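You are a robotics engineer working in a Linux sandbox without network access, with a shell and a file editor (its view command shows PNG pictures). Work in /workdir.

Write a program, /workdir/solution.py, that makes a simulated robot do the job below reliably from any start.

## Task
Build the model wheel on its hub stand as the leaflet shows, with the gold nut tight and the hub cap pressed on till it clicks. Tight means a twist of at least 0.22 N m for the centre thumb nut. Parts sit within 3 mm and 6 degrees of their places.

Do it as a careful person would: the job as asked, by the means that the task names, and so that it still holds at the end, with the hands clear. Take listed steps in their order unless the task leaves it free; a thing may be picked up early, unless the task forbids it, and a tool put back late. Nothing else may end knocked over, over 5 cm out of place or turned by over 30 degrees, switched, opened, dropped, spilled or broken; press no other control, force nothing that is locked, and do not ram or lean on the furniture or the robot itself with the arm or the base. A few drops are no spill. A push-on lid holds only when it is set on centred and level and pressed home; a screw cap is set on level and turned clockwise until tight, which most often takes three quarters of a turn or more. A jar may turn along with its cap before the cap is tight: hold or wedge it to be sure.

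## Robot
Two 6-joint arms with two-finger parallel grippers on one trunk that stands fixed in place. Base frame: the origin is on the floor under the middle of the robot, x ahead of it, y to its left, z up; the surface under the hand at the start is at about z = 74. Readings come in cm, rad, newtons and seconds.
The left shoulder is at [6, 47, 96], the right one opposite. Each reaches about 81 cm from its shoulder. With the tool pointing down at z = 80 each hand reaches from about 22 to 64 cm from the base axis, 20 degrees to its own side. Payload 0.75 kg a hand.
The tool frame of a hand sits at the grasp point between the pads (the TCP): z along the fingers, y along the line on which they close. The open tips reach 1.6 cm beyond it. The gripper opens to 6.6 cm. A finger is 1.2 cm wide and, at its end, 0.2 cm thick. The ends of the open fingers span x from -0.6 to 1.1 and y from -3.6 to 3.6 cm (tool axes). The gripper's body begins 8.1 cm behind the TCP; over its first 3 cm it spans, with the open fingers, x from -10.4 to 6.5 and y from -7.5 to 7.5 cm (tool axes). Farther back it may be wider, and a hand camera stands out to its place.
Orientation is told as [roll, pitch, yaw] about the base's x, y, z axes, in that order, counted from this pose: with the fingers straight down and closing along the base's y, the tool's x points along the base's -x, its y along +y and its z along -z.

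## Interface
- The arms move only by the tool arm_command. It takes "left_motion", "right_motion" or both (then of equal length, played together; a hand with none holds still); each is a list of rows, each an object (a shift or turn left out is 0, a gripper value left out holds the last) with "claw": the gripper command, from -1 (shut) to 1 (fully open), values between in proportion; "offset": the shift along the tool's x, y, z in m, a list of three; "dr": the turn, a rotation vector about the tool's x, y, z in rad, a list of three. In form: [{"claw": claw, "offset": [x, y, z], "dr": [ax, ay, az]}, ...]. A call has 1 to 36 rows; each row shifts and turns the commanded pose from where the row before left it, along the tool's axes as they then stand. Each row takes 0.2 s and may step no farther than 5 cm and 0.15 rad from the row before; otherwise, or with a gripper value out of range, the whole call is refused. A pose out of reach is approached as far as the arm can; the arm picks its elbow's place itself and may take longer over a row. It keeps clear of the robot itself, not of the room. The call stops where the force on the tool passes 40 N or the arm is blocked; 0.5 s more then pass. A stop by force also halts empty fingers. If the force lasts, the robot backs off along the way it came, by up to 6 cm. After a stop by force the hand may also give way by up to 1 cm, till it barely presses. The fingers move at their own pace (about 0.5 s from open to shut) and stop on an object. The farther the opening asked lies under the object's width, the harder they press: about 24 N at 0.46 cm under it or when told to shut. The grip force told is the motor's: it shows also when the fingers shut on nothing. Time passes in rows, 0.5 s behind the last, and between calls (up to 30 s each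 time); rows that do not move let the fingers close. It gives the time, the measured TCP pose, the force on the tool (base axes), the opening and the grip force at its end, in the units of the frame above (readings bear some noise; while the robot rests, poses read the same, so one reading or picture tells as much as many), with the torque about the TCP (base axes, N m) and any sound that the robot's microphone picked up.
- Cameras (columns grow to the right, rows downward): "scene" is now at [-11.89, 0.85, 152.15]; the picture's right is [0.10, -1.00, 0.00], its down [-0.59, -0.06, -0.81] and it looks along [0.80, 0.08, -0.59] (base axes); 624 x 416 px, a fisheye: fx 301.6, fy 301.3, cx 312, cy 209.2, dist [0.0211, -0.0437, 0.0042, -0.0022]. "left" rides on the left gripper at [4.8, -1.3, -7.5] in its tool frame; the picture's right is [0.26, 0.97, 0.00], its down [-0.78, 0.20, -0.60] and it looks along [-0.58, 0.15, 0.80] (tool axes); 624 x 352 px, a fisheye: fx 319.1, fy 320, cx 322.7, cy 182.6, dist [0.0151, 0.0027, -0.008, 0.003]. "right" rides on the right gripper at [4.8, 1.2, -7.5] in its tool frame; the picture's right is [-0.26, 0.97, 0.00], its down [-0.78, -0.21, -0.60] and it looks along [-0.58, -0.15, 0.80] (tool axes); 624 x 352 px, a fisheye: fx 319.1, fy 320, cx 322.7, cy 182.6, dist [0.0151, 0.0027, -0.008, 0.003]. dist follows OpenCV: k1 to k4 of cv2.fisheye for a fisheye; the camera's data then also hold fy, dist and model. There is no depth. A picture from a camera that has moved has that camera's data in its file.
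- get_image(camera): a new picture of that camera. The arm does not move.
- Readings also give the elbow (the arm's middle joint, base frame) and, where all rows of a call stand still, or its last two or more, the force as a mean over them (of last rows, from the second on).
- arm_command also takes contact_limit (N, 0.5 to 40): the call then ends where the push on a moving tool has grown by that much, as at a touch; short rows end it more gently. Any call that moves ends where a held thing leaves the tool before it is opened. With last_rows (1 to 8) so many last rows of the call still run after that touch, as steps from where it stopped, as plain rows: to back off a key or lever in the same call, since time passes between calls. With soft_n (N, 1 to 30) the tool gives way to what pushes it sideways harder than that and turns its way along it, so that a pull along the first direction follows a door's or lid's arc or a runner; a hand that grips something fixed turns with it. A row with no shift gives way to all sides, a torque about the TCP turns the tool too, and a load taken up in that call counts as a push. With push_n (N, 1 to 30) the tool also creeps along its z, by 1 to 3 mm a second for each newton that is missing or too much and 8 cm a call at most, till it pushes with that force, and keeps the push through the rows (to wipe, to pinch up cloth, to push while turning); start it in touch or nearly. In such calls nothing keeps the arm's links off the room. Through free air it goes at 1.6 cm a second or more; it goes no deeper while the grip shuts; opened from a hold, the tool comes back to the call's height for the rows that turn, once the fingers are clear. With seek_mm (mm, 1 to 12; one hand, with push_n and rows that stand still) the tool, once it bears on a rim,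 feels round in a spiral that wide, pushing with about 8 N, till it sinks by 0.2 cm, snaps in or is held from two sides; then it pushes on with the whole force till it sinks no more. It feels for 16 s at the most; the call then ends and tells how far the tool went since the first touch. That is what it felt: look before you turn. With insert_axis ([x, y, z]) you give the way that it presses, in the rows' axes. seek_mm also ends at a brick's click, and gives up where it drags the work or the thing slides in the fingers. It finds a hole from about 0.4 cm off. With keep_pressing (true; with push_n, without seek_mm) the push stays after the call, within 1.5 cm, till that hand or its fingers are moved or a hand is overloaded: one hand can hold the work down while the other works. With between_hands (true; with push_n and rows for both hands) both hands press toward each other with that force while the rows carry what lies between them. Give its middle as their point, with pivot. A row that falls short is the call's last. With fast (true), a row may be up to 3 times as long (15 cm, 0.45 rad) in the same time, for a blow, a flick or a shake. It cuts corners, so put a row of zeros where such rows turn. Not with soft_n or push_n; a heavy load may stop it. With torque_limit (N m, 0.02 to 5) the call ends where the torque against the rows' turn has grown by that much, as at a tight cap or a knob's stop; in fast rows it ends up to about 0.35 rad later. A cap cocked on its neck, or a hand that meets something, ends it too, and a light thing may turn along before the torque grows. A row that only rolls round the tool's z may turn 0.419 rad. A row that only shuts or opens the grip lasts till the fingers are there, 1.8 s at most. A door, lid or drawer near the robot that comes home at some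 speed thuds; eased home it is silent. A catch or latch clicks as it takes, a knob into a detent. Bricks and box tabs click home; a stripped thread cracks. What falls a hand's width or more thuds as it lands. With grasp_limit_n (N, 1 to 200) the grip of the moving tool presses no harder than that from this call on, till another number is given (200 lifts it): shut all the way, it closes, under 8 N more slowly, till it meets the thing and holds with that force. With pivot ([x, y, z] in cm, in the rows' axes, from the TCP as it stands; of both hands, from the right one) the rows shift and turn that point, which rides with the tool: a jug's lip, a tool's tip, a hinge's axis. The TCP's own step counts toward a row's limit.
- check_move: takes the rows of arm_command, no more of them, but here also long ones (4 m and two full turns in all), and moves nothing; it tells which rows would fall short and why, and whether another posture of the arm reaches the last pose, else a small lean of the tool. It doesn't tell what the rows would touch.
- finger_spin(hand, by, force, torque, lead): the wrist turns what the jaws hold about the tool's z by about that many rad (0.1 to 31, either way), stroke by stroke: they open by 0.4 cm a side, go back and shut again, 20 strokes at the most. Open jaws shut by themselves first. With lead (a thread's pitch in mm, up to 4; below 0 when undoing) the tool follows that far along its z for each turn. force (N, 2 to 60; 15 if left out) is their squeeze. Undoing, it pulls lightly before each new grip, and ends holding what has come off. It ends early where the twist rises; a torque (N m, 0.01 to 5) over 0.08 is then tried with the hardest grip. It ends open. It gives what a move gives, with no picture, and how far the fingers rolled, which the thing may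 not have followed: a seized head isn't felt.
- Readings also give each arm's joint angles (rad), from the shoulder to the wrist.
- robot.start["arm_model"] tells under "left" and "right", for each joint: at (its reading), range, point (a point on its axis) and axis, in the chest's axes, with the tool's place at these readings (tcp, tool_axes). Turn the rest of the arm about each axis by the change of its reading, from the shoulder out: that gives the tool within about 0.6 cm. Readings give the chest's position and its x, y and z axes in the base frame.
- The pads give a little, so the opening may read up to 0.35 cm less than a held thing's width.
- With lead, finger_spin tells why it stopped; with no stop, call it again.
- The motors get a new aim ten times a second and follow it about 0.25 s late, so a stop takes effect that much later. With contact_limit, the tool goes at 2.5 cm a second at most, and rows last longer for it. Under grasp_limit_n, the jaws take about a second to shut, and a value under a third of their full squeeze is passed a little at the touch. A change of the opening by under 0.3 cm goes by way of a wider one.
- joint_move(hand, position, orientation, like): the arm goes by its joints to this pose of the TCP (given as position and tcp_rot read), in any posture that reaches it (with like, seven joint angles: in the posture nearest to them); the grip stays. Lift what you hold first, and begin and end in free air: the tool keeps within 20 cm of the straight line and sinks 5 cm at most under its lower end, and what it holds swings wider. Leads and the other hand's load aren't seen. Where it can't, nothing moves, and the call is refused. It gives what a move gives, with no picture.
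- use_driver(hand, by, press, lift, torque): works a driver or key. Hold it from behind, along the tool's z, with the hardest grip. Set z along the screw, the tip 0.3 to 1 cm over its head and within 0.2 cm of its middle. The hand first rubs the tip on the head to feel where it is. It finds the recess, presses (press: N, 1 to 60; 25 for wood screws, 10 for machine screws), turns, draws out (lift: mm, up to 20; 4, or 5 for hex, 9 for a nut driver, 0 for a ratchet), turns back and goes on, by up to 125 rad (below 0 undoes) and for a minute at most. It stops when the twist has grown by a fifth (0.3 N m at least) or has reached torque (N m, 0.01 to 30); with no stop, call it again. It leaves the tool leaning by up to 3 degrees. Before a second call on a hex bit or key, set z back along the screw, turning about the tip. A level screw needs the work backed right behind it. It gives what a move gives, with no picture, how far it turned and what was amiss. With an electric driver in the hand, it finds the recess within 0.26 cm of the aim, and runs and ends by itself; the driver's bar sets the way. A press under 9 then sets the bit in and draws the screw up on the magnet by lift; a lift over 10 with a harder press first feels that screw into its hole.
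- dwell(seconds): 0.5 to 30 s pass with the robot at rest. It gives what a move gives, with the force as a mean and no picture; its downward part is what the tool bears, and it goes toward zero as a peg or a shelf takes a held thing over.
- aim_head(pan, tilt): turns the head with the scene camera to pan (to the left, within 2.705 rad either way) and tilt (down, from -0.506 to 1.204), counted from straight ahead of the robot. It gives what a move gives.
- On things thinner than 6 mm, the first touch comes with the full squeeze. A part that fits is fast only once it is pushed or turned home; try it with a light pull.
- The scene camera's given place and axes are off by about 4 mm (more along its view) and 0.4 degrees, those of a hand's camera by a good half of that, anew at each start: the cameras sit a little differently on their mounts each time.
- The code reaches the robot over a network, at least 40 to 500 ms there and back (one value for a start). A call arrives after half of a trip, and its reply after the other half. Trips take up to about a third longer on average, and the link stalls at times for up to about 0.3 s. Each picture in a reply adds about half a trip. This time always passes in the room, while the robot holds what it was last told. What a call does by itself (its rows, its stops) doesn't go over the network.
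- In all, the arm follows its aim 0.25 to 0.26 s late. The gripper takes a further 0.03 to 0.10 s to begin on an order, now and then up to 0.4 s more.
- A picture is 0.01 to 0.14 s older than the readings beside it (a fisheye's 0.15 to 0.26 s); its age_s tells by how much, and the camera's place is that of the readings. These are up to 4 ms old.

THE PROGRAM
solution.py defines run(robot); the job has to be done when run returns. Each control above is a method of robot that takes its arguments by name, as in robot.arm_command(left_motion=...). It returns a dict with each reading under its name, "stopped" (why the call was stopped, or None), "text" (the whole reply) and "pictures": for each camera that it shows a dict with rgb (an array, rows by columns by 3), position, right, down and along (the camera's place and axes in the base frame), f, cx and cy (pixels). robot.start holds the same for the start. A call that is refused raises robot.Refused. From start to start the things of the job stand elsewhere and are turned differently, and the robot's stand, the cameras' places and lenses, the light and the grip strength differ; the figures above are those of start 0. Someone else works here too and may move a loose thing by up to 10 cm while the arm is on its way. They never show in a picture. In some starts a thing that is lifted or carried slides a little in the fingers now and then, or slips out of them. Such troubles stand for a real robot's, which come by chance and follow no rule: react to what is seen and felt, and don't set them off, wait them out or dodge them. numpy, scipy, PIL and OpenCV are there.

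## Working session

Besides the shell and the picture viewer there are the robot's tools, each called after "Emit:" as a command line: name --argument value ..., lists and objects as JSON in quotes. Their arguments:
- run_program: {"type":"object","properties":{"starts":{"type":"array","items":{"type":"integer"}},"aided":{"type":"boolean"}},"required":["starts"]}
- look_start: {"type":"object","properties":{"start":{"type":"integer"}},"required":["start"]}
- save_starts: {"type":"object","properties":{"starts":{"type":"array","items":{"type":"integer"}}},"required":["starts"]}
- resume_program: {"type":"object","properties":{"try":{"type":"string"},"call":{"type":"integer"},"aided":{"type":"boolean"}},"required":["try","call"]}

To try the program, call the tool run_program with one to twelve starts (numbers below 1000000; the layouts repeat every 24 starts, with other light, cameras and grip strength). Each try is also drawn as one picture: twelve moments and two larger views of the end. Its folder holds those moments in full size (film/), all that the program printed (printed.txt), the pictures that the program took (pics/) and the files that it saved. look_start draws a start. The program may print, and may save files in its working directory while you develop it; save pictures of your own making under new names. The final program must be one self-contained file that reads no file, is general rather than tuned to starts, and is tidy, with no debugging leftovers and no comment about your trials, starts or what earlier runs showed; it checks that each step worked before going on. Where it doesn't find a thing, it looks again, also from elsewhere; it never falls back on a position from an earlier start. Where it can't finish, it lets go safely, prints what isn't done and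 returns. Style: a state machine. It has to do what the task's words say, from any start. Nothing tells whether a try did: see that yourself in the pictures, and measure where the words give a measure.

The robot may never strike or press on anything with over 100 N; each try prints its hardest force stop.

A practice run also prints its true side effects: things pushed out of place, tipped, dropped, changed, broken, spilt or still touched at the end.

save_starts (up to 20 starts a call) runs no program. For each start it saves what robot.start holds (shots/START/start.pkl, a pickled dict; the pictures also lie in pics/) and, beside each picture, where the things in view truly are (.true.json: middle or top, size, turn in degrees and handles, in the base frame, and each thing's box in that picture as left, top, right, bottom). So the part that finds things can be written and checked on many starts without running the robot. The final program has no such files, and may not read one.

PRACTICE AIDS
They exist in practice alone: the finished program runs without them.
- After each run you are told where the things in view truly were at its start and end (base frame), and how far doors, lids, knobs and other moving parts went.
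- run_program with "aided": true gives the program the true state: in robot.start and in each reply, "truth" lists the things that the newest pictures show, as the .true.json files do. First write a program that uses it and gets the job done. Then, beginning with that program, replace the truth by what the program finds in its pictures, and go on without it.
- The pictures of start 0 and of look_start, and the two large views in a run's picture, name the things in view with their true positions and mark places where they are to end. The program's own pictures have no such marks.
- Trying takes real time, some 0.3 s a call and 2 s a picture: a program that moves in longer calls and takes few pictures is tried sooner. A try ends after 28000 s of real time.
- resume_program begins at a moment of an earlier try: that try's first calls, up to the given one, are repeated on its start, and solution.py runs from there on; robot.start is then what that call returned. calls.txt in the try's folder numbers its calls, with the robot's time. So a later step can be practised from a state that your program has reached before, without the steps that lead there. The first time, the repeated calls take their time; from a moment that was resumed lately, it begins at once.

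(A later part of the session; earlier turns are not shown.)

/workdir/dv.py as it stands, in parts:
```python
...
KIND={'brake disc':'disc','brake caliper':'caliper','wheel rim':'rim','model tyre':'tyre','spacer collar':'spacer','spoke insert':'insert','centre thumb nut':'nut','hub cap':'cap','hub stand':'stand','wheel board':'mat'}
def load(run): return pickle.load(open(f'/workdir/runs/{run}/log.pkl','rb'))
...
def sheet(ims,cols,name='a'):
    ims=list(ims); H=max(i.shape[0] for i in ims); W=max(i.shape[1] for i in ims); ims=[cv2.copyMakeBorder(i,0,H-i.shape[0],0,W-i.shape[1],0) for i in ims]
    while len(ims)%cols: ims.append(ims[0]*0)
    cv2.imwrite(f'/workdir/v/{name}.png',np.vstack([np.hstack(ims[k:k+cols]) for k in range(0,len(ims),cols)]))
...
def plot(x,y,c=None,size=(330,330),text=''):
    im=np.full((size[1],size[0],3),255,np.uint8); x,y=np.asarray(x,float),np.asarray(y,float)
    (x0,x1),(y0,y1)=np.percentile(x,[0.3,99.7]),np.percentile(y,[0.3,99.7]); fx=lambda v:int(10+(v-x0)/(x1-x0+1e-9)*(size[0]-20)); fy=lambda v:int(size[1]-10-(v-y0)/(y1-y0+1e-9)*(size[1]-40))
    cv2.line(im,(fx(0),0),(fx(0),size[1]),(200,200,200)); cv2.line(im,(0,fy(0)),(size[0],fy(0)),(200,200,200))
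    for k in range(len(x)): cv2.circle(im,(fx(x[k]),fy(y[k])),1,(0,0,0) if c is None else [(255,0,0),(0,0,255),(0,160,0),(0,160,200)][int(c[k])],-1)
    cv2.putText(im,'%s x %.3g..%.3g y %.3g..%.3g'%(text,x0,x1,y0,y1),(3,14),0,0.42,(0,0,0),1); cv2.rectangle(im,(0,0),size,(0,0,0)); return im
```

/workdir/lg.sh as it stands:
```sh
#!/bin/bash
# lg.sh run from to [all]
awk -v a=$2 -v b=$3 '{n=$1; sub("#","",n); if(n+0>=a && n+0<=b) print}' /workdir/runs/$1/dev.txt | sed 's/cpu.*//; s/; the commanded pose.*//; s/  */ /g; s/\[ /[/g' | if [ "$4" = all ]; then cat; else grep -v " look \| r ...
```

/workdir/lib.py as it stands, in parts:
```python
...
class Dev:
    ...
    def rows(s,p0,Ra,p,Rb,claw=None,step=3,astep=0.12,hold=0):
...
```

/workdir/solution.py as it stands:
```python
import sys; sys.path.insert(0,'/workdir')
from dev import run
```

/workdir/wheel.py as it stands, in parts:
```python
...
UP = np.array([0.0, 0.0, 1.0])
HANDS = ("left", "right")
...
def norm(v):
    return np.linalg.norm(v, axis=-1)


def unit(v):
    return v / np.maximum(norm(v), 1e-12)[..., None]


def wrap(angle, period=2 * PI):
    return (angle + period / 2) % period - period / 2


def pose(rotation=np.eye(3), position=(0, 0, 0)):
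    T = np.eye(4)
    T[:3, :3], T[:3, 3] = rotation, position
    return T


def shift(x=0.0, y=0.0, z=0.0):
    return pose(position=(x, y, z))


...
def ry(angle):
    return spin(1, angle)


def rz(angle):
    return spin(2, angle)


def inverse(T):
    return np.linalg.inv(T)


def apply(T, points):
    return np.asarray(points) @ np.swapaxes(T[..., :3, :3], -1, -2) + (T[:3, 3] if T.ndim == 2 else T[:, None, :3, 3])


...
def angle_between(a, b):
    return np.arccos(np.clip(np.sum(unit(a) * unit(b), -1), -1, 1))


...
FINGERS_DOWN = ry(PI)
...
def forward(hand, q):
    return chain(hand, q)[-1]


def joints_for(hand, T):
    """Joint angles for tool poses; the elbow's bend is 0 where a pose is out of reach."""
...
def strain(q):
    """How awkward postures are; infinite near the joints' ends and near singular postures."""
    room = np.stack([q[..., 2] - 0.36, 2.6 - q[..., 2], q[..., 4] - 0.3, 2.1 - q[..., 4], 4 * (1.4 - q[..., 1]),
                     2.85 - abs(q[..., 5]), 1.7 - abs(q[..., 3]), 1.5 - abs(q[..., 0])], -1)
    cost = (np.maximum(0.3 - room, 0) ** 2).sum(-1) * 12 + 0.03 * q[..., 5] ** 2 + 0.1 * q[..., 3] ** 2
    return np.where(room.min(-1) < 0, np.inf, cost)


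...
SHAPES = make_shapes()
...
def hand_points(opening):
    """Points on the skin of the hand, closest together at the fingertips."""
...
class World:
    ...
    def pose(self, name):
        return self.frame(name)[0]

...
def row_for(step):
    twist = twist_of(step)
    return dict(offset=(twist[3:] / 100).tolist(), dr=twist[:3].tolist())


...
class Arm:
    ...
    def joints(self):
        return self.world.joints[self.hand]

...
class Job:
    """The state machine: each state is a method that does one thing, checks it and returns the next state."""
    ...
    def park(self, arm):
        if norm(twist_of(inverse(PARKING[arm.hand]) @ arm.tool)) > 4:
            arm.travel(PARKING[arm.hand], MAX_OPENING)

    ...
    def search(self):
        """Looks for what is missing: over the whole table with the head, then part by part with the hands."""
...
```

View /workdir/runs/012_start37/film.png

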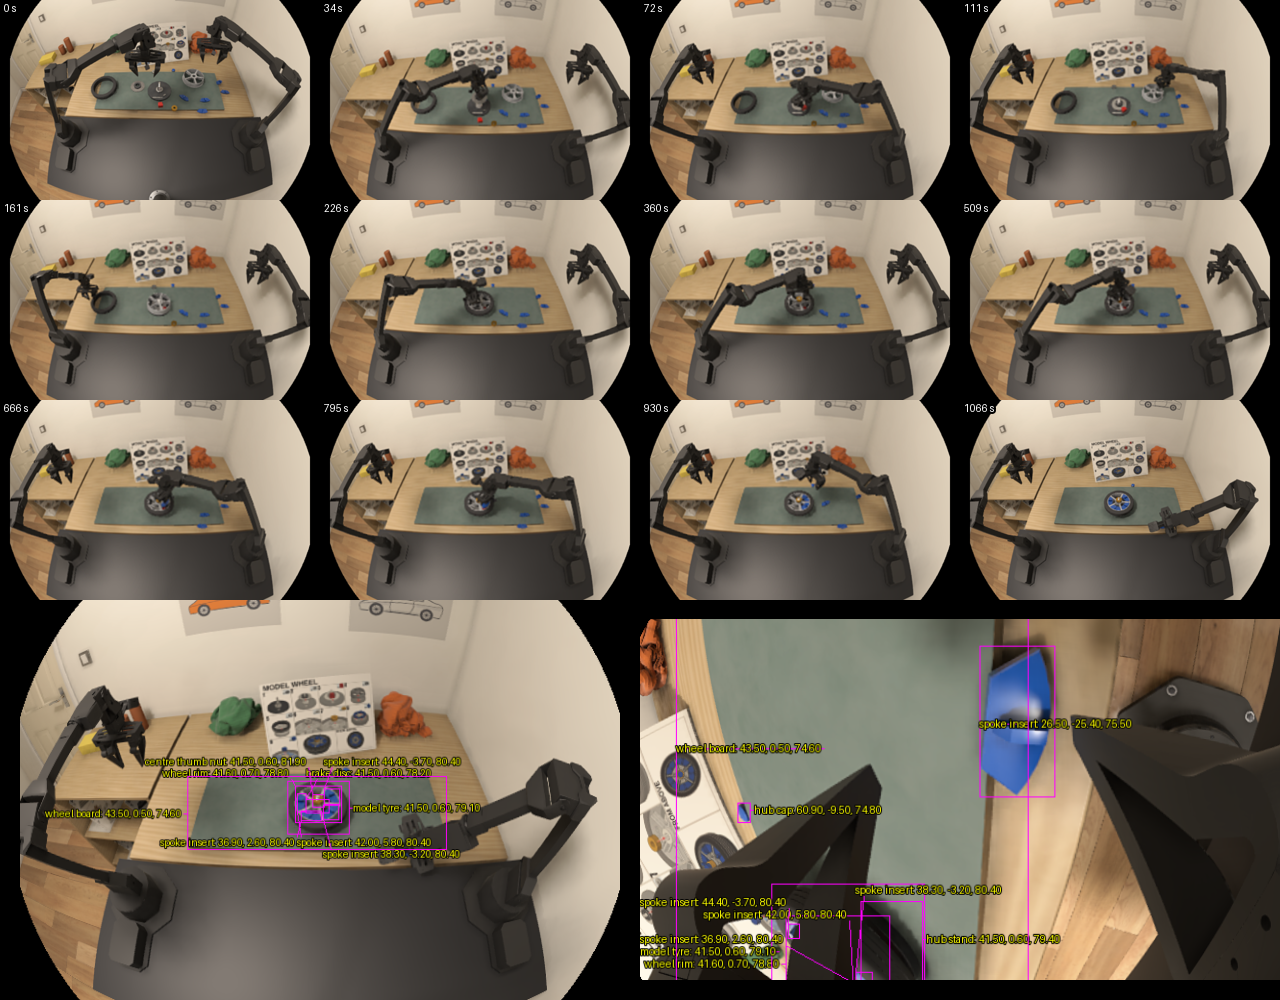

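```bash
cd /workdir && cat > x3.py <<'EOF'
from dv import *
def run(robot):
    job=Job(robot); w=job.world; out=[]; rs=np.random.RandomState(int(robot.start['left_position'][0]*100))
    for h in HANDS: job.park(job.arms[h])
    for h,N in (('right',260),('left',100)):
        sg=1 if h=='right' else -1; n=0; T0=forward(h,w.joints[h])
        while n<N:
            T=shift(rs.uniform(23,36),sg*rs.uniform(-48,12),76.5)@rz(rs.uniform(0,7))@ry(rs.uniform(0,0.9))@rz(rs.uniform(0,7))@FINGERS_DOWN
            U=shift(z=16)@T; qs=joints_for(h,np.array([U,T]))
            if not np.isfinite(strain(qs)).all() or abs(qs[0]-qs[1]).max()>1 or apply(T,hand_points(6.6))[:,0].min()>21: continue
            path=forward(h,w.joints[h]+np.linspace(0,1,7)[:,None]*(qs[0]-w.joints[h])); path=np.r_[path,T[None]]
            try: r=robot.check_move(**{h+'_motion':[row_for(inverse(a)@b) for a,b in zip(path,path[1:])]}); out.append((h,T,r['text']))
            except robot.Refused as e: out.append((h,T,'REFUSED '+str(e)))
            n+=1
    pickle.dump(out,open('probe.pkl','wb'))
EOF
echo "import sys; sys.path.insert(0,'/workdir')
from x3 import run" > solution.py
```

```text
(no output)
```

Emit:
run_program --starts '[0,1]'

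```text
start 0: the program ran to its end; ended at 60 s after 362 calls; force stops 0; side effects: none; picture: runs/013_start0/film.png
truly, at the start (base frame, cm): brake disc middle [52.7, 24.5, 76.0], turned -10.0 degrees; brake caliper middle [38.6, -11.4, 76.4], turned 120.0 degrees; wheel rim middle [54.9, -18.8, 77.0], turned 119.0 degrees; model tyre middle [35.1, 34.2, 76.9], turned 173.0 degrees; spacer collar middle [59.3, 6.0, 75.5], turned 145.0 degrees; spoke insert middle [50.1, -39.3, 76.2], turned -93.0 degrees; spoke insert middle [29.6, -43.0, 75.7], turned 1.0 degrees; spoke insert middle [27.2, -24.3, 75.9], turned -142.0 degrees; spoke insert middle [34.8, -42.7, 75.7], turned 16.0 degrees; spoke insert middle [39.2, -33.8, 76.2], turned -154.0 degrees; centre thumb nut middle [63.6, 18.3, 74.6], turned -162.0 degrees; hub cap middle [31.2, 15.0, 76.0], turned 19.0 degrees; hub stand middle [41.5, 0.5, 79.4], turned -90.0 degrees; wheel board middle [43.5, 0.5, 74.6], turned -90.0 degrees
truly, at the end (base frame, cm): brake disc middle [52.7, 24.5, 76.0], turned -10.0 degrees; brake caliper middle [38.6, -11.4, 76.4], turned 120.0 degrees; wheel rim middle [54.9, -18.8, 77.0], turned 119.0 degrees; model tyre middle [35.1, 34.2, 76.9], turned 173.0 degrees; spacer collar middle [59.3, 6.0, 75.5], turned 145.0 degrees; spoke insert middle [50.1, -39.3, 76.2], turned -93.0 degrees; spoke insert middle [29.6, -43.0, 75.7], turned 1.0 degrees; spoke insert middle [27.2, -24.3, 75.9], turned -142.0 degrees; spoke insert middle [34.8, -42.7, 75.7], turned 16.0 degrees; spoke insert middle [39.2, -33.8, 76.2], turned -154.0 degrees; centre thumb nut middle [63.6, 18.3, 74.6], turned -162.0 degrees; hub cap middle [31.2, 15.0, 76.0],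 turned 19.0 degrees

start 1: the program ran to its end; ended at 115 s after 362 calls; force stops 0; side effects: none; picture: runs/013_start1/film.png
truly, at the start (base frame, cm): brake disc middle [56.5, 19.7, 76.0], turned 3.0 degrees; brake caliper middle [54.9, 7.9, 76.4], turned -85.0 degrees; wheel rim middle [50.0, -20.0, 77.0], turned -90.0 degrees; model tyre middle [35.4, 35.7, 76.9], turned -93.0 degrees; spacer collar middle [52.5, 29.0, 75.6], turned 95.0 degrees; spoke insert middle [35.6, 14.1, 76.2], turned -8.0 degrees; spoke insert middle [31.4, -25.3, 76.2], turned 82.0 degrees; spoke insert middle [31.3, -43.5, 75.0], turned 67.0 degrees; spoke insert middle [26.7, -17.8, 75.6], turned 178.0 degrees; spoke insert middle [50.7, -35.2, 76.2], turned 47.0 degrees; centre thumb nut middle [29.3, 15.5, 75.8], turned -71.0 degrees; hub cap middle [61.5, 11.6, 74.8], turned -131.0 degrees; hub stand middle [41.5, 0.5, 79.4], turned -90.0 degrees; wheel board middle [43.5, 0.5, 74.6], turned -90.0 degrees
truly, at the end (base frame, cm): brake disc middle [56.5, 19.7, 76.0], turned 3.0 degrees; brake caliper middle [54.9, 7.9, 76.4], turned -85.0 degrees; wheel rim middle [50.0, -20.0, 77.0], turned -90.0 degrees; model tyre middle [35.4, 35.7, 76.9], turned -93.0 degrees; spacer collar middle [52.5, 29.0, 75.6], turned 95.0 degrees; spoke insert middle [35.6, 14.1, 76.2], turned -8.0 degrees; spoke insert middle [31.4, -25.3, 76.2], turned 82.0 degrees; spoke insert middle [31.3, -43.5, 75.0], turned 67.0 degrees; spoke insert middle [26.7, -17.8, 75.6], turned 178.0 degrees; spoke insert middle [50.7, -35.2, 76.2], turned 47.0 degrees; centre thumb nut middle [29.3, 15.5, 75.8], turned -71.0 degrees; hub cap middle [61.5, 11.6, 74.8], turned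 -131.0 degrees
```

```bash
cd /workdir && cat > y3.py <<'EOF'
from dv import *
import re
D=pickle.load(open('runs/013_start0/probe.pkl','rb'))+pickle.load(open('runs/013_start1/probe.pkl','rb'))
print(Counter(re.sub(r'[-0-9.]+','N',t)[:200] for h,T,t in D).most_common(8))
bad=np.array([bool(re.search(r'row 7\b|rows [0-9, ]*7|to 7',t)) and 'body' in t for h,T,t in D]); print(bad.sum(),len(D))
for h,T,t in [d for d,b in zip(D,bad) if b][:3]: print(t)
EOF
python3 y3.py
```

```text
[('every row is in reach', 555), ("right hand would fall short: row N (row N: the arm would meet the robot's body; short by N cm and N rad; no clear posture reaches the last pose from here; it does with the tool turned by [N, N, N] rad", 113), ("left hand would fall short: row N (row N: the arm would meet the robot's body; short by N cm and N rad; no clear posture reaches the last pose from here; it does with the tool turned by [N, N, N] rad ", 28), ("right hand would fall short: row N (row N: the arm would meet the robot's body; short by N cm and N rad; no clear posture reaches the last pose from here)", 18), ("left hand would fall short: row N (row N: the arm would meet the robot's body; short by N cm and N rad; another posture of the arm reaches the last pose)", 3), ("left hand would fall short: row N (row N: the arm would meet the robot's body; short by N cm and N rad; no clear posture reaches the last pose from here)", 3)]
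165 720
right hand would fall short: row 7 (row 7: the arm would meet the robot's body; short by 1.3 cm and 0.0 rad; no clear posture reaches the last pose from here; it does with the tool turned by [0.0, 0.192, -0.192] rad about the base axes)
right hand would fall short: row 7 (row 7: the arm would meet the robot's body; short by 4.0 cm and 0.0 rad; no clear posture reaches the last pose from here; it does with the tool turned by [-0.262, 0.454, -0.07] rad about the base axes)
right hand would fall short: row 7 (row 7: the arm would meet the robot's body; short by 4.6 cm and 0.0 rad; no clear posture reaches the last pose from here; it does with the tool turned by [-0.297, 0.244, -0.349] rad about the base axes)
```

```bash
cd /workdir && cat > y3.py <<'EOF'
from dv import *
import re
D=pickle.load(open('runs/013_start0/probe.pkl','rb'))+pickle.load(open('runs/013_start1/probe.pkl','rb'))
bad=np.array(['body' in t for h,T,t in D]); T=np.array([d[1] for d in D]); short=np.array([float(re.search(r'short by ([0-9.]+)',t)[1]) if b else 0 for (h,_,t),b in zip(D,bad)])
P=apply(T,hand_points(6.6)); print('min x of hand, bad: max %.1f; good min %.1f'%(P[bad,:,0].min(1).max(),P[~bad,:,0].min()))
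res=[]
for x0 in np.arange(8,19,1.0):
  for z0 in np.arange(80,92,1.0):
    d=np.hypot(np.maximum(P[...,0]-x0,0),np.maximum(P[...,2]-z0,0)).min(1); m=d[bad].max()+0.01
    res.append(((d[~bad]<m).sum(),x0,z0,round(m,2)))
print(sorted(res)[:8])
_,x0,z0,m=sorted(res)[0]; d=np.hypot(np.maximum(P[...,0]-x0,0),np.maximum(P[...,2]-z0,0)); k=d.argmin(1); near=P[np.arange(len(P)),k]; loc=hand_points(6.6)[k]
sheet([plot(near[:,0],near[:,2],bad,(430,430),'x z'),plot(near[:,1],d.min(1),bad,(430,430),'y d'),plot(loc[:,0]+np.random.randn(len(k))*.3,d.min(1),bad,(430,430),'locx d')],3)
EOF
python3 y3.py
```

```text
min x of hand, bad: max 17.8; good min 10.3
[(np.int64(133), np.float64(16.0), np.float64(83.0), np.float64(2.1)), (np.int64(135), np.float64(15.0), np.float64(82.0), np.float64(3.37)), (np.int64(137), np.float64(14.0), np.float64(82.0), np.float64(4.28)), (np.int64(141), np.float64(17.0), np.float64(84.0), np.float64(0.99)), (np.int64(144), np.float64(15.0), np.float64(83.0), np.float64(3.04)), (np.int64(148), np.float64(16.0), np.float64(84.0), np.float64(1.9)), (np.int64(149), np.float64(13.0), np.float64(82.0), np.float64(5.23)), (np.int64(152), np.float64(12.0), np.float64(82.0), np.float64(6.19))]
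```

View /workdir/v/a.png

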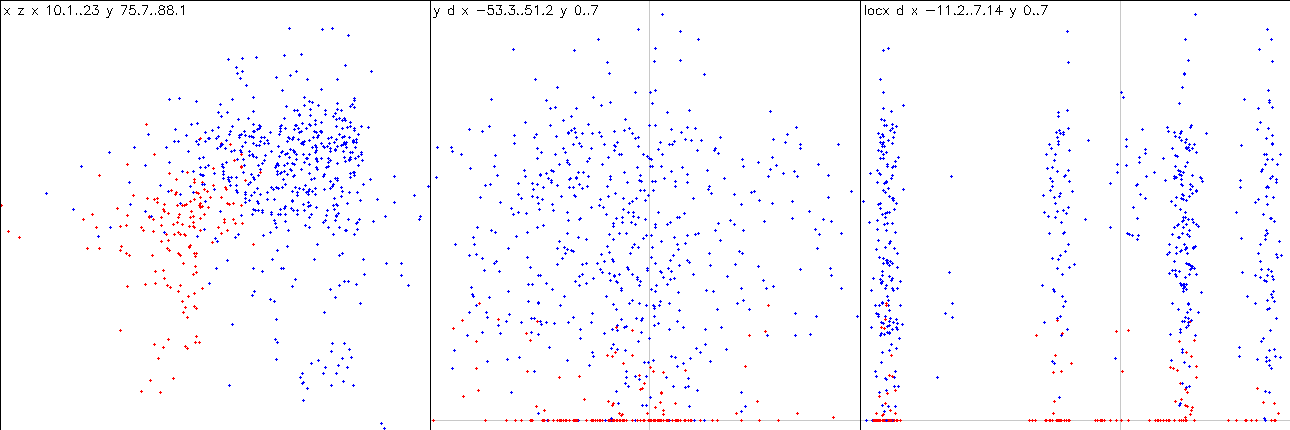

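```bash
cd /workdir && cat >> y3.py <<'EOF'
R=[]
for s in (37,38,44):
    L=load(f'012_start{s}')
    for i,(n,k,r) in enumerate(L):
        if 'out of reach' in r.get('text',''): R.append(pose(Rotation.from_euler('xyz',r['right_tcp_rot']).as_matrix(),r['right_position'])@FINGERS_DOWN)
R=np.array(R); Q=apply(R,hand_points(6.6)); d=np.hypot(np.maximum(Q[...,0]-16,0),np.maximum(Q[...,2]-83,0)); k=d.argmin(1)
for j in range(len(R)): print('%.1f'%d[j].min(),Q[j,k[j]],hand_points(6.6)[k[j]])
pickle.dump((T,bad,short,R,[d[0] for d in D]),open('probe.pkl','wb'))
EOF
python3 y3.py | tail -24
```

```text
1.6 [ 17.54 -15.7   83.52] [-2.8  7.5 -8.1]
1.2 [ 17.18 -16.35  83.17] [-2.8  7.5 -8.1]
1.0 [ 15.77 -17.79  83.98] [-2.8  7.5 -8.1]
1.0 [ 15.72 -17.84  83.98] [-2.8  7.5 -8.1]
1.5 [ 17.52 -26.25  83.25] [ 3.05  5.95 -5.  ]
1.5 [ 17.51 -26.27  83.25] [ 3.05  5.95 -5.  ]
1.5 [ 17.5  -26.28  83.26] [ 3.05  5.95 -5.  ]
1.3 [ 17.03 -26.09  83.84] [ 2.8   6.05 -6.1 ]
1.5 [ 17.44 -16.57  83.51] [-2.8  7.5 -8.1]
1.4 [ 17.36 -25.66  83.15] [ 3.05  5.95 -5.  ]
1.4 [ 17.35 -25.7   83.14] [ 3.05  5.95 -5.  ]
1.3 [ 17.34 -25.71  83.14] [ 3.05  5.95 -5.  ]
1.3 [ 17.05 -24.52  83.76] [-2.7   6.05 -6.1 ]
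1.4 [ 17.29 -27.35  83.57] [-2.7   6.05 -6.1 ]
1.3 [ 17.09 -28.07  83.75] [-2.7   6.05 -6.1 ]
0.5 [ 15.81 -22.42  83.53] [-2.8  7.5 -8.1]
1.5 [ 17.02 -29.78  84.1 ] [ 2.03  5.83 -4.  ]
1.5 [ 17.01 -29.8   84.11] [ 2.03  5.83 -4.  ]
1.5 [ 17.34 -31.82  83.71] [ 2.03  5.83 -4.  ]
1.5 [ 17.22 -30.26  83.8 ] [ 0.01  5.83 -4.  ]
1.6 [ 17.57 -27.69  83.2 ] [-2.4   5.95 -5.  ]
1.5 [ 17.53 -27.7   83.18] [-2.4   5.95 -5.  ]
1.4 [ 17.37 -14.67  82.02] [-10.4   2.3  -8.1]
0.0 [ 15.98 -14.34  82.3 ] [-10.4   2.3  -8.1]
```

```bash
cd /workdir && ./lg.sh 012_start46 40 215 all | cut -c1-150
```

```text
40 79 look caliper [49.17 12.68 76.34] seen 0.79 shown 136 tilt 0/0 err [-0.53 0.48 -0.06] dyaw -1
43 84 pick caliper 5 w 2.76 
45 89 look caliper [34.96 3.88 77.66] seen 0.81 shown 119 tilt 1/1 err [-0.54 0.48 -0.04] dyaw -1
45 89 carry caliper 5 
50 97 set_down caliper 5 
52 99 look caliper [35.17 3.38 76.44] seen 0.88 shown 101 tilt 1/0 err [-0.63 0.38 0.04] dyaw 0
52 99 rec caliper 0.81 flat
52 99 inspect caliper 5 caliper [35.22 3.39 76.35] seen 0.84 shown 106 tilt 0/0 err [-0.58 0.39 -0.05] dyaw -0 
52 99 prepare caliper 5 right cost 0.1 final 1 open 4.6 skew 0.00 tilt 8 pitch 8 
55 108 look caliper [35.27 3.36 76.35] seen 0.85 shown 155 tilt 0/0 err [-0.53 0.36 -0.05] dyaw 0
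58 114 pick caliper 5 w 2.76 
60 116 look caliper [42.23 -7.49 79.58] seen 0.75 shown 120 tilt 1/1 err [-0.57 0.31 0.08] dyaw 0 off [0.07 -0.13 2.04] 1 w 2.76 wheel 0.62/353
60 116 carry caliper 5 
62 119 look caliper [42.27 -7.4 79.34] seen 0.73 shown 121 tilt 1/0 err [-0.53 0.3 0.04] dyaw -1 off [-0.03 -0.07 1.8 ] 1 w 2.76 wheel 0.62/360
65 123 look caliper [42.48 -7.36 78.79] seen 0.70 shown 123 tilt 0/1 err [-0.52 0.34 -0.01] dyaw -0 off [-0.05 0.14 1.25] 0 w 2.76 wheel 0.57/345
68 126 look caliper [42.53 -7.36 79.48] seen 0.73 shown 120 tilt 1/1 err [-0.47 0.34 0.08] dyaw -0 off [-0.04 0.21 1.94] 1 w 2.76 wheel 0.59/374
73 134 look caliper [42.57 -7.29 78.76] seen 0.67 shown 120 tilt 0/1 err [-0.53 0.31 -0.04] dyaw -1 off [-0.11 0.24 1.22] 1 w 2.76 wheel 0.53/351
76 138 look caliper [42.47 -7.69 79.25] seen 0.70 shown 121 tilt 1/1 err [-0.53 0.31 0.05] dyaw 0 off [0.3 0.1 1.71] 1 w 2.76 wheel 0.58/364
81 145 look caliper [42.35 -7.35 78.76] seen 0.75 shown 122 tilt 0/1 err [-0.55 0.35 0.06] dyaw 0 off [-0.06 0.04 1.22] 1 w 2.76 wheel 0.54/336
84 149 look caliper [42.38 -7.4 79.26] seen 0.74 shown 122 tilt 0/1 err [-0.52 0.3 -0.04] dyaw -0 off [0. 0.05 1.71] 0 w 2.76 wheel 0.60/356
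89 156 look caliper [42.3 -7.15 78.75] seen 0.73 shown 123 tilt 0/1 err [-0.5 0.35 0.05] dyaw -0 off [-0.28 -0.01 1.2 ] 0 w 2.76 wheel 0.53/346
92 160 look caliper [42.51 -7.48 79.31] seen 0.74 shown 122 tilt 0/1 err [-0.49 0.32 0.01] dyaw -0 off [0.08 0.16 1.76] 0 w 2.76 wheel 0.59/363
97 167 look caliper [42.61 -7.28 78.73] seen 0.66 shown 121 tilt 0/2 err [-0.49 0.32 -0.07] dyaw -1 off [-0.13 0.28 1.17] 1 w 2.76 wheel 0.54/345
100 171 look caliper [42.45 -7.3 79.62] seen 0.75 shown 120 tilt 0/2 err [-0.45 0.3 -0.08] dyaw -1 off [-0.13 0.12 2.07] 1 w 2.76 wheel 0.55/373
105 179 look caliper [42.41 -7.27 78.72] seen 0.71 shown 119 tilt 0/2 err [-0.49 0.33 0.02] dyaw -1 off [-0.16 0.07 1.16] 0 w 2.76 wheel 0.54/336
108 183 look caliper [42.52 -7.31 79.22] seen 0.71 shown 120 tilt 0/2 err [-0.48 0.29 0.02] dyaw -1 off [-0.09 0.18 1.67] 0 w 2.73 wheel 0.59/367
113 190 look caliper [42.55 -7.34 78.7 ] seen 0.70 shown 121 tilt 0/2 err [-0.45 0.36 0. ] dyaw -1 off [-0.05 0.19 1.14] 0 w 2.73 wheel 0.55/344
116 194 look caliper [42.38 -7.49 79.36] seen 0.73 shown 120 tilt 0/2 err [-0.52 0.31 -0.04] dyaw -1 off [0.09 0.03 1.8 ] 0 w 2.73 wheel 0.60/360
 #119 the right tool went since the first touch: [0.07, 0.1, -0.01]
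120 215 look caliper [42.4 -7.28 78.71] seen 0.71 shown 120 tilt 0/2 err [-0.5 0.32 0.01] dyaw -1 off [-0.13 0.05 1.15] 1 w 2.73 wheel 0.53/338
120 215 !! fit: the caliper doesn't go home
120 215 fit caliper 5 
121 216 recover caliper 5 
123 219 look caliper [34.93 -12.61 76.9 ] seen 0.87 shown 119 tilt 2/3 err [-0.47 0.39 0.1 ] dyaw -1
123 219 carry caliper 5 
128 227 set_down caliper 5 
130 229 look caliper [35.44 -11.62 76.43] seen 0.87 shown 106 tilt 2/0 err [-0.46 0.28 0.03] dyaw -0
130 229 rec caliper 0.82 flat
130 229 inspect caliper 5 caliper [35.46 -11.6 76.36] seen 0.83 shown 107 tilt 0/0 err [-0.44 0.3 -0.04] dyaw 0 
130 229 prepare caliper 5 right cost 0.0 final 1 open 4.6 skew 0.00 tilt 0 pitch 0 
132 231 look caliper [35.45 -11.6 76.36] seen 0.81 shown 147 tilt 0/0 err [-0.45 0.3 -0.04] dyaw -0
136 238 pick caliper 5 w 2.73 
138 240 look caliper [42.26 -7.41 79.64] seen 0.71 shown 121 tilt 1/0 err [-0.54 0.29 -0.06] dyaw -1 off [0.02 -0.05 2.07] 1 w 2.73 wheel 0.60/362
138 240 carry caliper 5 
140 243 look caliper [42.39 -7.44 79.2 ] seen 0.74 shown 120 tilt 1/1 err [-0.51 0.36 -0.1 ] dyaw -0 off [0.06 0.06 1.63] 1 w 2.73 wheel 0.57/338
145 250 look caliper [42.5 -7.3 78.65] seen 0.70 shown 120 tilt 0/1 err [-0.5 0.3 -0.15] dyaw -1 off [-0.07 0.21 1.08] 0 w 2.73 wheel 0.57/336
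148 254 look caliper [42.38 -7.44 79.18] seen 0.73 shown 120 tilt 0/1 err [-0.52 0.36 -0.12] dyaw -1 off [0.06 0.08 1.61] 0 w 2.73 wheel 0.57/343
152 259 look caliper [42.41 -7.29 78.63] seen 0.67 shown 121 tilt 0/1 err [-0.49 0.31 -0.07] dyaw -1 off [-0.1 0.13 1.06] 0 w 2.73 wheel 0.55/333
155 263 look caliper [42.41 -7.38 79.48] seen 0.69 shown 120 tilt 0/1 err [-0.49 0.32 -0.12] dyaw -1 off [-0.01 0.13 1.9 ] 1 w 2.73 wheel 0.59/349
160 270 look caliper [42.43 -7.48 78.62] seen 0.64 shown 119 tilt 0/1 err [-0.47 0.32 -0.08] dyaw -1 off [0.09 0.1 1.05] 0 w 2.73 wheel 0.58/325
163 274 look caliper [42.42 -7.34 79.34] seen 0.69 shown 119 tilt 0/1 err [-0.48 0.36 -0.16] dyaw -1 off [-0.06 0.12 1.76] 0 w 2.73 wheel 0.58/348
167 280 look caliper [42.33 -7.17 78.65] seen 0.69 shown 120 tilt 0/1 err [-0.47 0.33 -0.05] dyaw -1 off [-0.23 0.05 1.08] 0 w 2.73 wheel 0.56/333
170 283 look caliper [42.46 -7.5 79.46] seen 0.71 shown 122 tilt 0/1 err [-0.54 0.3 -0.14] dyaw -1 off [0.11 0.15 1.88] 0 w 2.73 wheel 0.59/354
175 291 look caliper [42.59 -7.37 78.65] seen 0.69 shown 122 tilt 0/1 err [-0.51 0.33 -0.05] dyaw -1 off [-0.02 0.27 1.08] 0 w 2.73 wheel 0.57/330
178 294 look caliper [42.35 -7.36 79.48] seen 0.71 shown 123 tilt 0/1 err [-0.55 0.34 -0.12] dyaw -1 off [-0.05 0.03 1.9 ] 0 w 2.73 wheel 0.58/348
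183 302 look caliper [42.36 -7.26 78.64] seen 0.68 shown 122 tilt 0/1 err [-0.54 0.34 -0.06] dyaw -1 off [-0.15 0.05 1.07] 0 w 2.73 wheel 0.55/334
186 306 look caliper [42.46 -7.17 79.44] seen 0.69 shown 121 tilt 0/2 err [-0.54 0.33 -0.06] dyaw -1 off [-0.24 0.16 1.86] 1 w 2.73 wheel 0.56/357
189 310 look caliper [42.51 -7.31 78.64] seen 0.71 shown 122 tilt 0/2 err [-0.49 0.29 -0.06] dyaw -1 off [-0.09 0.19 1.06] 0 w 2.73 wheel 0.56/332
192 313 look caliper [42.28 -7.46 79.32] seen 0.72 shown 122 tilt 0/2 err [-0.52 0.34 -0.08] dyaw -1 off [0.04 -0.06 1.73] 0 w 2.73 wheel 0.58/342
 #196 the right tool went since the first touch: [0.0, 0.03, 0.0]
197 336 look caliper [42.43 -7.26 78.66] seen 0.68 shown 123 tilt 1/2 err [-0.47 0.34 -0.04] dyaw -1 off [-0.16 0.1 1.08] 1 w 2.73 wheel 0.56/331
197 336 !! fit: the caliper doesn't go home
197 336 fit caliper 5 
198 338 recover caliper 5 
200 341 look caliper [37.96 -25.25 76.99] seen 0.80 shown 123 tilt 2/2 err [-0.44 0.25 -0.01] dyaw -0
200 341 carry caliper 5 
205 349 set_down caliper 5 
207 351 look caliper [37.93 -24.54 76.47] seen 0.78 shown 107 tilt 2/0 err [-0.57 0.26 0.07] dyaw 0
207 351 rec caliper 0.74 flat
207 351 inspect caliper 5 caliper [37.97 -24.5 76.36] seen 0.76 shown 112 tilt 0/0 err [-0.53 0.3 -0.04] dyaw 0 
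207 351 prepare caliper 5 right cost 0.0 final 1 open 4.6 skew 0.00 tilt 7 pitch 7 
209 354 look caliper [37.96 -24.51 76.37] seen 0.80 shown 146 tilt 0/0 err [-0.54 0.29 -0.03] dyaw 0
212 360 pick caliper 5 w 2.73 
214 363 look caliper [42.07 -7.48 79.41] seen 0.69 shown 120 tilt 4/3 err [-0.63 0.32 0.01] dyaw -1 off [0.14 -0.29 1.84] 4 w 2.73 wheel 0.62/309
214 363 carry caliper 5 
```

```bash
cd /workdir && cat > st.py <<'EOF'
import sys,re,glob
from collections import defaultdict
run=sys.argv[1]
for d in sorted(glob.glob(f'runs/{run}_start*'),key=lambda x:int(x.split('start')[1])):
    last=(0,0); out=[]; T=defaultdict(float); looks=0
    for l in open(d+'/dev.txt'):
        w=l.split()
        if len(w)>2 and w[2]=='look': looks+=1
        if not l[0].isdigit() or len(w)<4 or w[2] in('look','rec','new','!!','twist'): continue
        i,t=int(w[0]),int(w[1]); T[w[2]]+=t-last[1]
        if w[2]=='fit': out.append('%s:%d'%(w[3][:3],looks//2))
        if w[2]=='verify' and looks>1: out.append('(v%d)'%looks)
        last=(i,t); looks=0
    print(d.split('start')[1],' '.join(out),'|',' '.join('%s %d'%(k[:7],v) for k,v in T.items() if v>60))
EOF
python3 st.py 012
```

```text
36 dis:8 cal:1 rim:1 tyr:1 spa:1 nut:1 ins:1 ins:1 ins:2 ins:1 ins:1 cap:1 | inspect 106 pick 160 fit 264 take_nu 119 turn_nu 231
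37 dis:1 cal:1 rim:2 tyr:1 spa:1 nut:1 ins:8 ins:8 ins:1 ins:1 (v2) ins:2 ins:2 | inspect 71 pick 170 fit 352 take_nu 67 turn_nu 201
38 dis:2 cal:1 rim:1 tyr:1 spa:1 nut:1 ins:4 ins:1 ins:1 ins:1 ins:1 cap:2 | inspect 102 pick 185 fit 193 take_nu 75 turn_nu 199
39 dis:1 | inspect 111
40 dis:1 cal:1 rim:2 tyr:1 spa:8 nut:3 ins:1 ins:1 (v2) ins:1 ins:1 ins:1 cap:1 | inspect 92 pick 145 fit 229 take_nu 95 turn_nu 211 tighten 74
41 dis:1 cal:1 rim:1 tyr:1 spa:1 nut:1 ins:1 (v2) ins:1 ins:1 ins:1 ins:1 (v2) cap:1 | inspect 101 pick 155 fit 143 release 66 take_nu 101 turn_nu 237
42 dis:1 cal:1 rim:1 tyr:1 spa:1 nut:8 ins:1 (v2) ins:1 ins:1 ins:1 (v3) ins:0 ins:1 cap:1 | inspect 91 pick 180 fit 220 release 62 take_nu 84 turn_nu 210
43 dis:2 cal:1 rim:1 tyr:1 spa:8 | inspect 158 pick 79 fit 178
44 dis:1 cal:1 rim:1 tyr:1 spa:1 nut:1 ins:2 (v2) ins:2 ins:1 ins:1 (v3) ins:0 ins:1 (v2) cap:1 | inspect 99 pick 207 fit 166 release 62 take_nu 127 turn_nu 250
45 dis:1 cal:1 rim:3 tyr:2 spa:2 nut:1 ins:4 ins:2 ins:1 ins:1 ins:1 cap:1 | inspect 102 pick 194 carry 62 fit 226 take_nu 131 turn_nu 249
46 dis:1 cal:8 cal:8 cal:5 rim:1 tyr:1 spa:2 nut:6 ins:1 ins:1 ins:1 ins:1 | inspect 93 pick 152 fit 436 take_nu 91 turn_nu 200
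47 dis:1 cal:1 (v2) rim:1 tyr:1 spa:1 nut:4 ins:1 ins:1 (v2) ins:1 (v2) ins:1 (v2) ins:1 | inspect 153 pick 209 carry 68 fit 183 take_nu 95 turn_nu 250
```

```bash
cd /workdir && cat > y4.py <<'EOF'
# believed vs true offset of the held part from its seat, at each look in fit
from dv import *
import re,glob
run=sys.argv[1]; rows=[]
for d in sorted(glob.glob(f'runs/{run}_start*')):
    r=d.split('/')[1]; L=load(r); N=pickle.load(open(d+'/notes.pkl','rb')); last=(0,''); spans=[]
    for l in open(d+'/dev.txt'):
        w=l.split()
        if not l[0].isdigit() or len(w)<4 or w[2] in('look','rec','new','!!','twist'): continue
        if w[2]=='fit': spans.append((last[0],int(w[0]),' '.join(w[3:-2])))
        last=(int(w[0]),w[2])
    st=None
    for i,c,P,white,_,tool,op,B in N:
        tr=L[i][2].get('truth') or []
        for t in tr:
            if t['name']=='hub stand': st=t
        for a,b,name in spans:
            if a<i<=b and name in B and st:
                kind,T,seen,_=B[name]; S=B['stand'][1]; sh=SHAPES[kind]; m=apply(T,sh.middle)
                c_=[t for t in tr if KIND.get(t['name'])==kind]
                if not c_: continue
                t=min(c_,key=lambda t:norm(np.array(t['centre'])-m))
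                axle=S[:3,3]+S[:3,2]*(m[2]-S[2,3]); bel=m-axle; tru=np.array(t['centre'])-st['centre']
                rows.append((r,a,i,kind,c,bel[:2],tru[:2],m[2]-S[2,3],t['centre'][2]-75.2,P,tool,np.array(st['centre']),st['yaw'],np.degrees(np.arctan2(S[1,0],S[0,0])),t['tilt'],np.degrees(angle_between(S[:3,2],UP)),B['stand'][2],seen))
pickle.dump(rows,open('fits.pkl','wb'))
from itertools import groupby
for (r,a),g in groupby(rows,key=lambda x:x[:2]):
    g=list(g); e=np.array([np.r_[x[5]-x[6],x[7]-x[8]] for x in g]); x=g[0]; Tt=x[10]
    ex=unit(Tt[:2,0]); ey=np.array([ex[1],-ex[0]])
    print(r[-2:],a,x[3][:4],x[4][0],'n',len(g)//2,'err',e.mean(0),'tool xy',np.array([e.mean(0)[:2]@ex,e.mean(0)[:2]@ey]),'pitch %.0f'%np.degrees(angle_between(Tt[:3,2],-UP)),'stand tilt %.1f dyaw %.1f seen %.2f %.2f'%(x[15],wrap(x[13]-x[12],360),x[16],x[17]))
EOF
python3 y4.py 012 | grep -v inse
```

```text
36 21 disc l n 8 err [-0.06 -0.01  0.01] tool xy [ 0.04 -0.05] pitch 30 stand tilt 0.2 dyaw -0.0 seen 0.69 0.72
36 121 cali r n 1 err [-0.02 -0.03 -0.02] tool xy [ 0.04 -0.01] pitch 7 stand tilt 0.3 dyaw -0.2 seen 0.55 0.76
36 159 rim r n 1 err [-0.08 -0.01  0.07] tool xy [0.04 0.07] pitch 7 stand tilt 0.2 dyaw -0.3 seen 0.47 0.63
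36 184 tyre l n 1 err [-0.19 -0.09  0.1 ] tool xy [ 0.19 -0.09] pitch 15 stand tilt 0.2 dyaw -0.2 seen 0.43 0.66
36 209 spac r n 1 err [ 0.05  0.   -0.08] tool xy [-0.04 -0.03] pitch 7 stand tilt 0.2 dyaw -0.5 seen 0.00 0.67
36 236 nut r n 1 err [-0.05 -0.04  0.03] tool xy [0.06 0.  ] pitch 6 stand tilt 0.2 dyaw -0.3 seen 0.00 0.56
36 580 cap r n 1 err [ 0.06 -0.06 -0.02] tool xy [-0.01 -0.08] pitch 7 stand tilt 0.2 dyaw -1.4 seen 0.00 0.59
37 17 disc l n 1 err [-0.02  0.05  0.08] tool xy [0.06 0.  ] pitch 7 stand tilt 0.1 dyaw -0.0 seen 0.71 0.82
37 41 cali r n 1 err [-0.02  0.03 -0.15] tool xy [-0.    0.03] pitch 1 stand tilt 0.1 dyaw -0.1 seen 0.64 0.77
37 71 rim r n 2 err [-0.   -0.06  0.05] tool xy [ 0.04 -0.05] pitch 7 stand tilt 0.1 dyaw -0.1 seen 0.46 0.54
37 102 tyre l n 1 err [-0.26  0.    0.14] tool xy [ 0.23 -0.13] pitch 1 stand tilt 0.2 dyaw -0.4 seen 0.60 0.70
37 128 spac l n 1 err [-0.01 -0.08 -0.05] tool xy [-0.08 -0.03] pitch 31 stand tilt 0.1 dyaw -0.8 seen 0.52 0.68
37 151 nut l n 1 err [-0.08 -0.01 -0.  ] tool xy [ 0.03 -0.08] pitch 8 stand tilt 0.1 dyaw -0.5 seen 0.00 0.63
38 19 disc l n 2 err [-0.1   0.01  0.03] tool xy [ 0.08 -0.06] pitch 8 stand tilt 0.1 dyaw -0.4 seen 0.68 0.82
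38 52 cali l n 1 err [0.03 0.1  0.09] tool xy [ 0.09 -0.06] pitch 9 stand tilt 0.2 dyaw 0.0 seen 0.65 0.69
38 86 rim r n 1 err [ 0.04  0.04 -0.04] tool xy [-0.06  0.01] pitch 7 stand tilt 0.2 dyaw -0.1 seen 0.29 0.51
38 113 tyre l n 1 err [-0.17  0.02  0.11] tool xy [ 0.15 -0.07] pitch 0 stand tilt 0.1 dyaw -0.1 seen 0.64 0.63
38 136 spac l n 1 err [-0.18  0.01  0.03] tool xy [0.17 0.06] pitch 45 stand tilt 0.2 dyaw -0.3 seen 0.49 0.77
38 162 nut l n 1 err [-0.07  0.04  0.07] tool xy [ 0.08 -0.02] pitch 8 stand tilt 0.2 dyaw -0.3 seen 0.00 0.65
38 517 cap l n 2 err [-0.02 -0.05  0.04] tool xy [-0.03 -0.05] pitch 8 stand tilt 0.1 dyaw -1.4 seen 0.00 0.60
39 18 disc l n 1 err [-0.06 -0.    0.03] tool xy [ 0.03 -0.05] pitch 7 stand tilt 0.2 dyaw -0.1 seen 0.66 0.79
40 18 disc l n 1 err [-0.06  0.01 -0.03] tool xy [ 0.04 -0.05] pitch 15 stand tilt 0.1 dyaw -0.9 seen 0.69 0.79
40 44 cali r n 1 err [-0.08  0.04 -0.11] tool xy [0.04 0.08] pitch 1 stand tilt 0.1 dyaw -0.8 seen 0.56 0.80
40 65 rim r n 2 err [-0.01 -0.04 -0.02] tool xy [ 0.03 -0.02] pitch 7 stand tilt 0.1 dyaw -0.8 seen 0.24 0.58
40 99 tyre l n 1 err [0.04 0.05 0.05] tool xy [0.05 0.03] pitch 0 stand tilt 0.1 dyaw -0.9 seen 0.47 0.63
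40 122 spac l n 8 err [ 0.02 -0.12 -0.09] tool xy [-0.11 -0.03] pitch 15 stand tilt 0.1 dyaw -1.3 seen 0.00 0.68
40 203 nut r n 3 err [ 0.02 -0.15  0.03] tool xy [0.14 0.06] pitch 57 stand tilt 0.1 dyaw -1.4 seen 0.53 0.80
40 621 cap l n 1 err [-0.   -0.07 -0.02] tool xy [-0.07 -0.02] pitch 38 stand tilt 0.1 dyaw -1.5 seen 0.27 0.52
41 21 disc l n 1 err [-0.11  0.05 -0.01] tool xy [ 0.12 -0.04] pitch 31 stand tilt 0.2 dyaw 0.7 seen 0.65 0.70
41 60 cali r n 1 err [-0.06  0.07 -0.1 ] tool xy [0.01 0.09] pitch 23 stand tilt 0.1 dyaw 0.8 seen 0.54 0.58
41 93 rim r n 1 err [-0.02 -0.   -0.01] tool xy [0.02 0.01] pitch 7 stand tilt 0.1 dyaw 0.6 seen 0.56 0.58
41 119 tyre l n 1 err [-0.15 -0.13  0.26] tool xy [ 0.18 -0.08] pitch 7 stand tilt 0.1 dyaw 0.6 seen 0.37 0.62
41 139 spac l n 1 err [-0.  0. -0.] tool xy [ 0. -0.] pitch 31 stand tilt 0.1 dyaw -0.2 seen 0.22 0.67
41 165 nut r n 1 err [-0.1 -0.   0. ] tool xy [0.07 0.07] pitch 14 stand tilt 0.1 dyaw -0.1 seen 0.00 0.72
41 483 cap r n 1 err [ 0.   -0.02 -0.01] tool xy [ 0.01 -0.02] pitch 8 stand tilt 0.1 dyaw -1.4 seen 0.00 0.55
42 20 disc l n 1 err [-0.08  0.01  0.03] tool xy [ 0.06 -0.05] pitch 8 stand tilt 0.1 dyaw -0.1 seen 0.66 0.81
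42 64 cali r n 1 err [-0.06 -0.06 -0.05] tool xy [ 0.08 -0.01] pitch 1 stand tilt 0.1 dyaw 0.2 seen 0.60 0.79
42 101 rim r n 1 err [-0.01 -0.01 -0.  ] tool xy [0.02 0.  ] pitch 7 stand tilt 0.1 dyaw 0.3 seen 0.41 0.56
42 127 tyre l n 1 err [-0.05 -0.15  0.08] tool xy [-0.13 -0.08] pitch 1 stand tilt 0.1 dyaw 0.4 seen 0.43 0.61
42 150 spac l n 1 err [ 0.03  0.01 -0.1 ] tool xy [-0.01  0.03] pitch 8 stand tilt 0.1 dyaw 0.5 seen 0.00 0.65
42 175 nut r n 8 err [-0.14 -0.08  0.06] tool xy [0.14 0.08] pitch 30 stand tilt 0.1 dyaw 0.7 seen 0.43 0.75
42 539 cap l n 1 err [ 0.   -0.03 -0.16] tool xy [-0.03 -0.02] pitch 9 stand tilt 0.1 dyaw -0.6 seen 0.00 0.59
43 21 disc l n 2 err [-0.07  0.05 -0.01] tool xy [0.08 0.03] pitch 44 stand tilt 0.1 dyaw 0.2 seen 0.67 0.61
43 56 cali r n 1 err [-0.   -0.06 -0.06] tool xy [ 0.04 -0.05] pitch 1 stand tilt 0.1 dyaw 0.0 seen 0.60 0.76
43 91 rim r n 1 err [-0.03 -0.01  0.06] tool xy [0.02 0.03] pitch 0 stand tilt 0.0 dyaw -0.3 seen 0.55 0.61
43 118 tyre l n 1 err [-0.07 -0.18  0.18] tool xy [ 0.12 -0.16] pitch 7 stand tilt 0.0 dyaw -0.4 seen 0.48 0.65
43 143 spac l n 8 err [ 0.06 -0.11 -0.05] tool xy [-0.12 -0.04] pitch 31 stand tilt 0.0 dyaw 0.0 seen 0.32 0.67
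44 18 disc l n 1 err [-0.1   0.02 -0.02] tool xy [ 0.07 -0.07] pitch 30 stand tilt 0.2 dyaw 0.3 seen 0.77 0.75
44 59 cali r n 1 err [-0.03  0.   -0.03] tool xy [0.03 0.02] pitch 19 stand tilt 0.1 dyaw 0.5 seen 0.49 0.65
44 103 rim r n 1 err [ 0.01 -0.06 -0.04] tool xy [ 0.03 -0.06] pitch 7 stand tilt 0.1 dyaw 0.6 seen 0.55 0.57
44 130 tyre l n 1 err [-0.22  0.05  0.15] tool xy [ 0.23 -0.01] pitch 14 stand tilt 0.1 dyaw 0.5 seen 0.46 0.69
44 161 spac r n 1 err [ 0.03  0.1  -0.02] tool xy [-0.09  0.05] pitch 8 stand tilt 0.1 dyaw 0.3 seen 0.00 0.65
44 187 nut r n 1 err [-0.08 -0.02  0.1 ] tool xy [0.07 0.04] pitch 22 stand tilt 0.1 dyaw 0.2 seen 0.38 0.76
44 611 cap r n 1 err [ 0.04  0.02 -0.17] tool xy [-0.04 -0.02] pitch 15 stand tilt 0.1 dyaw -2.9 seen 0.00 0.77
45 20 disc l n 1 err [-0.12  0.06 -0.  ] tool xy [ 0.13 -0.04] pitch 30 stand tilt 0.1 dyaw 1.0 seen 0.64 0.72
45 64 cali r n 1 err [-0.07  0.04 -0.  ] tool xy [0.04 0.07] pitch 23 stand tilt 0.1 dyaw 0.7 seen 0.61 0.75
45 89 rim r n 3 err [-0.12 -0.02  0.04] tool xy [0.06 0.11] pitch 23 stand tilt 0.1 dyaw 0.8 seen 0.56 0.57
45 130 tyre l n 2 err [-0.2  -0.16  0.12] tool xy [ 0.24 -0.1 ] pitch 6 stand tilt 0.1 dyaw 0.5 seen 0.52 0.61
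45 164 spac l n 2 err [-0.05 -0.01  0.03] tool xy [ 0.03 -0.04] pitch 23 stand tilt 0.1 dyaw 0.6 seen 0.34 0.63
45 198 nut l n 1 err [-0.08  0.04  0.06] tool xy [ 0.08 -0.03] pitch 23 stand tilt 0.1 dyaw 0.9 seen 0.54 0.73
45 651 cap r n 1 err [-0.05 -0.1   0.06] tool xy [ 0.1  -0.04] pitch 30 stand tilt 0.1 dyaw 0.7 seen 0.29 0.64
46 20 disc l n 1 err [-0.1   0.02 -0.02] tool xy [ 0.07 -0.07] pitch 22 stand tilt 0.1 dyaw 5.9 seen 0.56 0.74
46 60 cali r n 8 err [-0.08 -0.03 -0.04] tool xy [0.08 0.03] pitch 7 stand tilt 0.2 dyaw 5.1 seen 0.55 0.73
46 138 cali r n 8 err [ 0.03 -0.03 -0.16] tool xy [-0.01 -0.04] pitch 0 stand tilt 0.2 dyaw 4.8 seen 0.51 0.74
46 214 cali r n 5 err [-0.01  0.05 -0.16] tool xy [-0.02  0.04] pitch 5 stand tilt 0.2 dyaw 5.6 seen 0.59 0.79
46 277 rim r n 1 err [-0.01  0.    0.01] tool xy [0.01 0.01] pitch 7 stand tilt 0.2 dyaw -1.0 seen 0.28 0.57
46 301 tyre l n 1 err [-0.13 -0.15  0.02] tool xy [ 0.16 -0.12] pitch 7 stand tilt 0.1 dyaw -0.8 seen 0.42 0.65
46 323 spac r n 2 err [-0.02 -0.04 -0.05] tool xy [ 0.04 -0.01] pitch 7 stand tilt 0.1 dyaw -2.0 seen 0.00 0.61
46 354 nut l n 6 err [ 0.03 -0.07 -0.05] tool xy [-0.06 -0.04] pitch 38 stand tilt 0.2 dyaw -2.0 seen 0.30 0.67
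47 17 disc l n 1 err [-0.01  0.1  -0.  ] tool xy [0.09 0.04] pitch 8 stand tilt 0.1 dyaw -0.2 seen 0.68 0.80
47 43 cali l n 1 err [0.06 0.06 0.06] tool xy [ 0.08 -0.01] pitch 9 stand tilt 0.2 dyaw -0.2 seen 0.55 0.67
47 71 rim r n 1 err [-0.11  0.    0.04] tool xy [0.03 0.1 ] pitch 7 stand tilt 0.1 dyaw -0.2 seen 0.44 0.63
47 98 tyre l n 1 err [-0.2  -0.09  0.02] tool xy [ 0.17 -0.14] pitch 1 stand tilt 0.1 dyaw -0.4 seen 0.70 0.67
47 123 spac l n 1 err [-0.01  0.   -0.09] tool xy [ 0.01 -0.01] pitch 8 stand tilt 0.1 dyaw -0.4 seen 0.00 0.72
47 148 nut l n 4 err [-0.11  0.11  0.06] tool xy [ 0.15 -0.04] pitch 22 stand tilt 0.1 dyaw -0.2 seen 0.46 0.71
```

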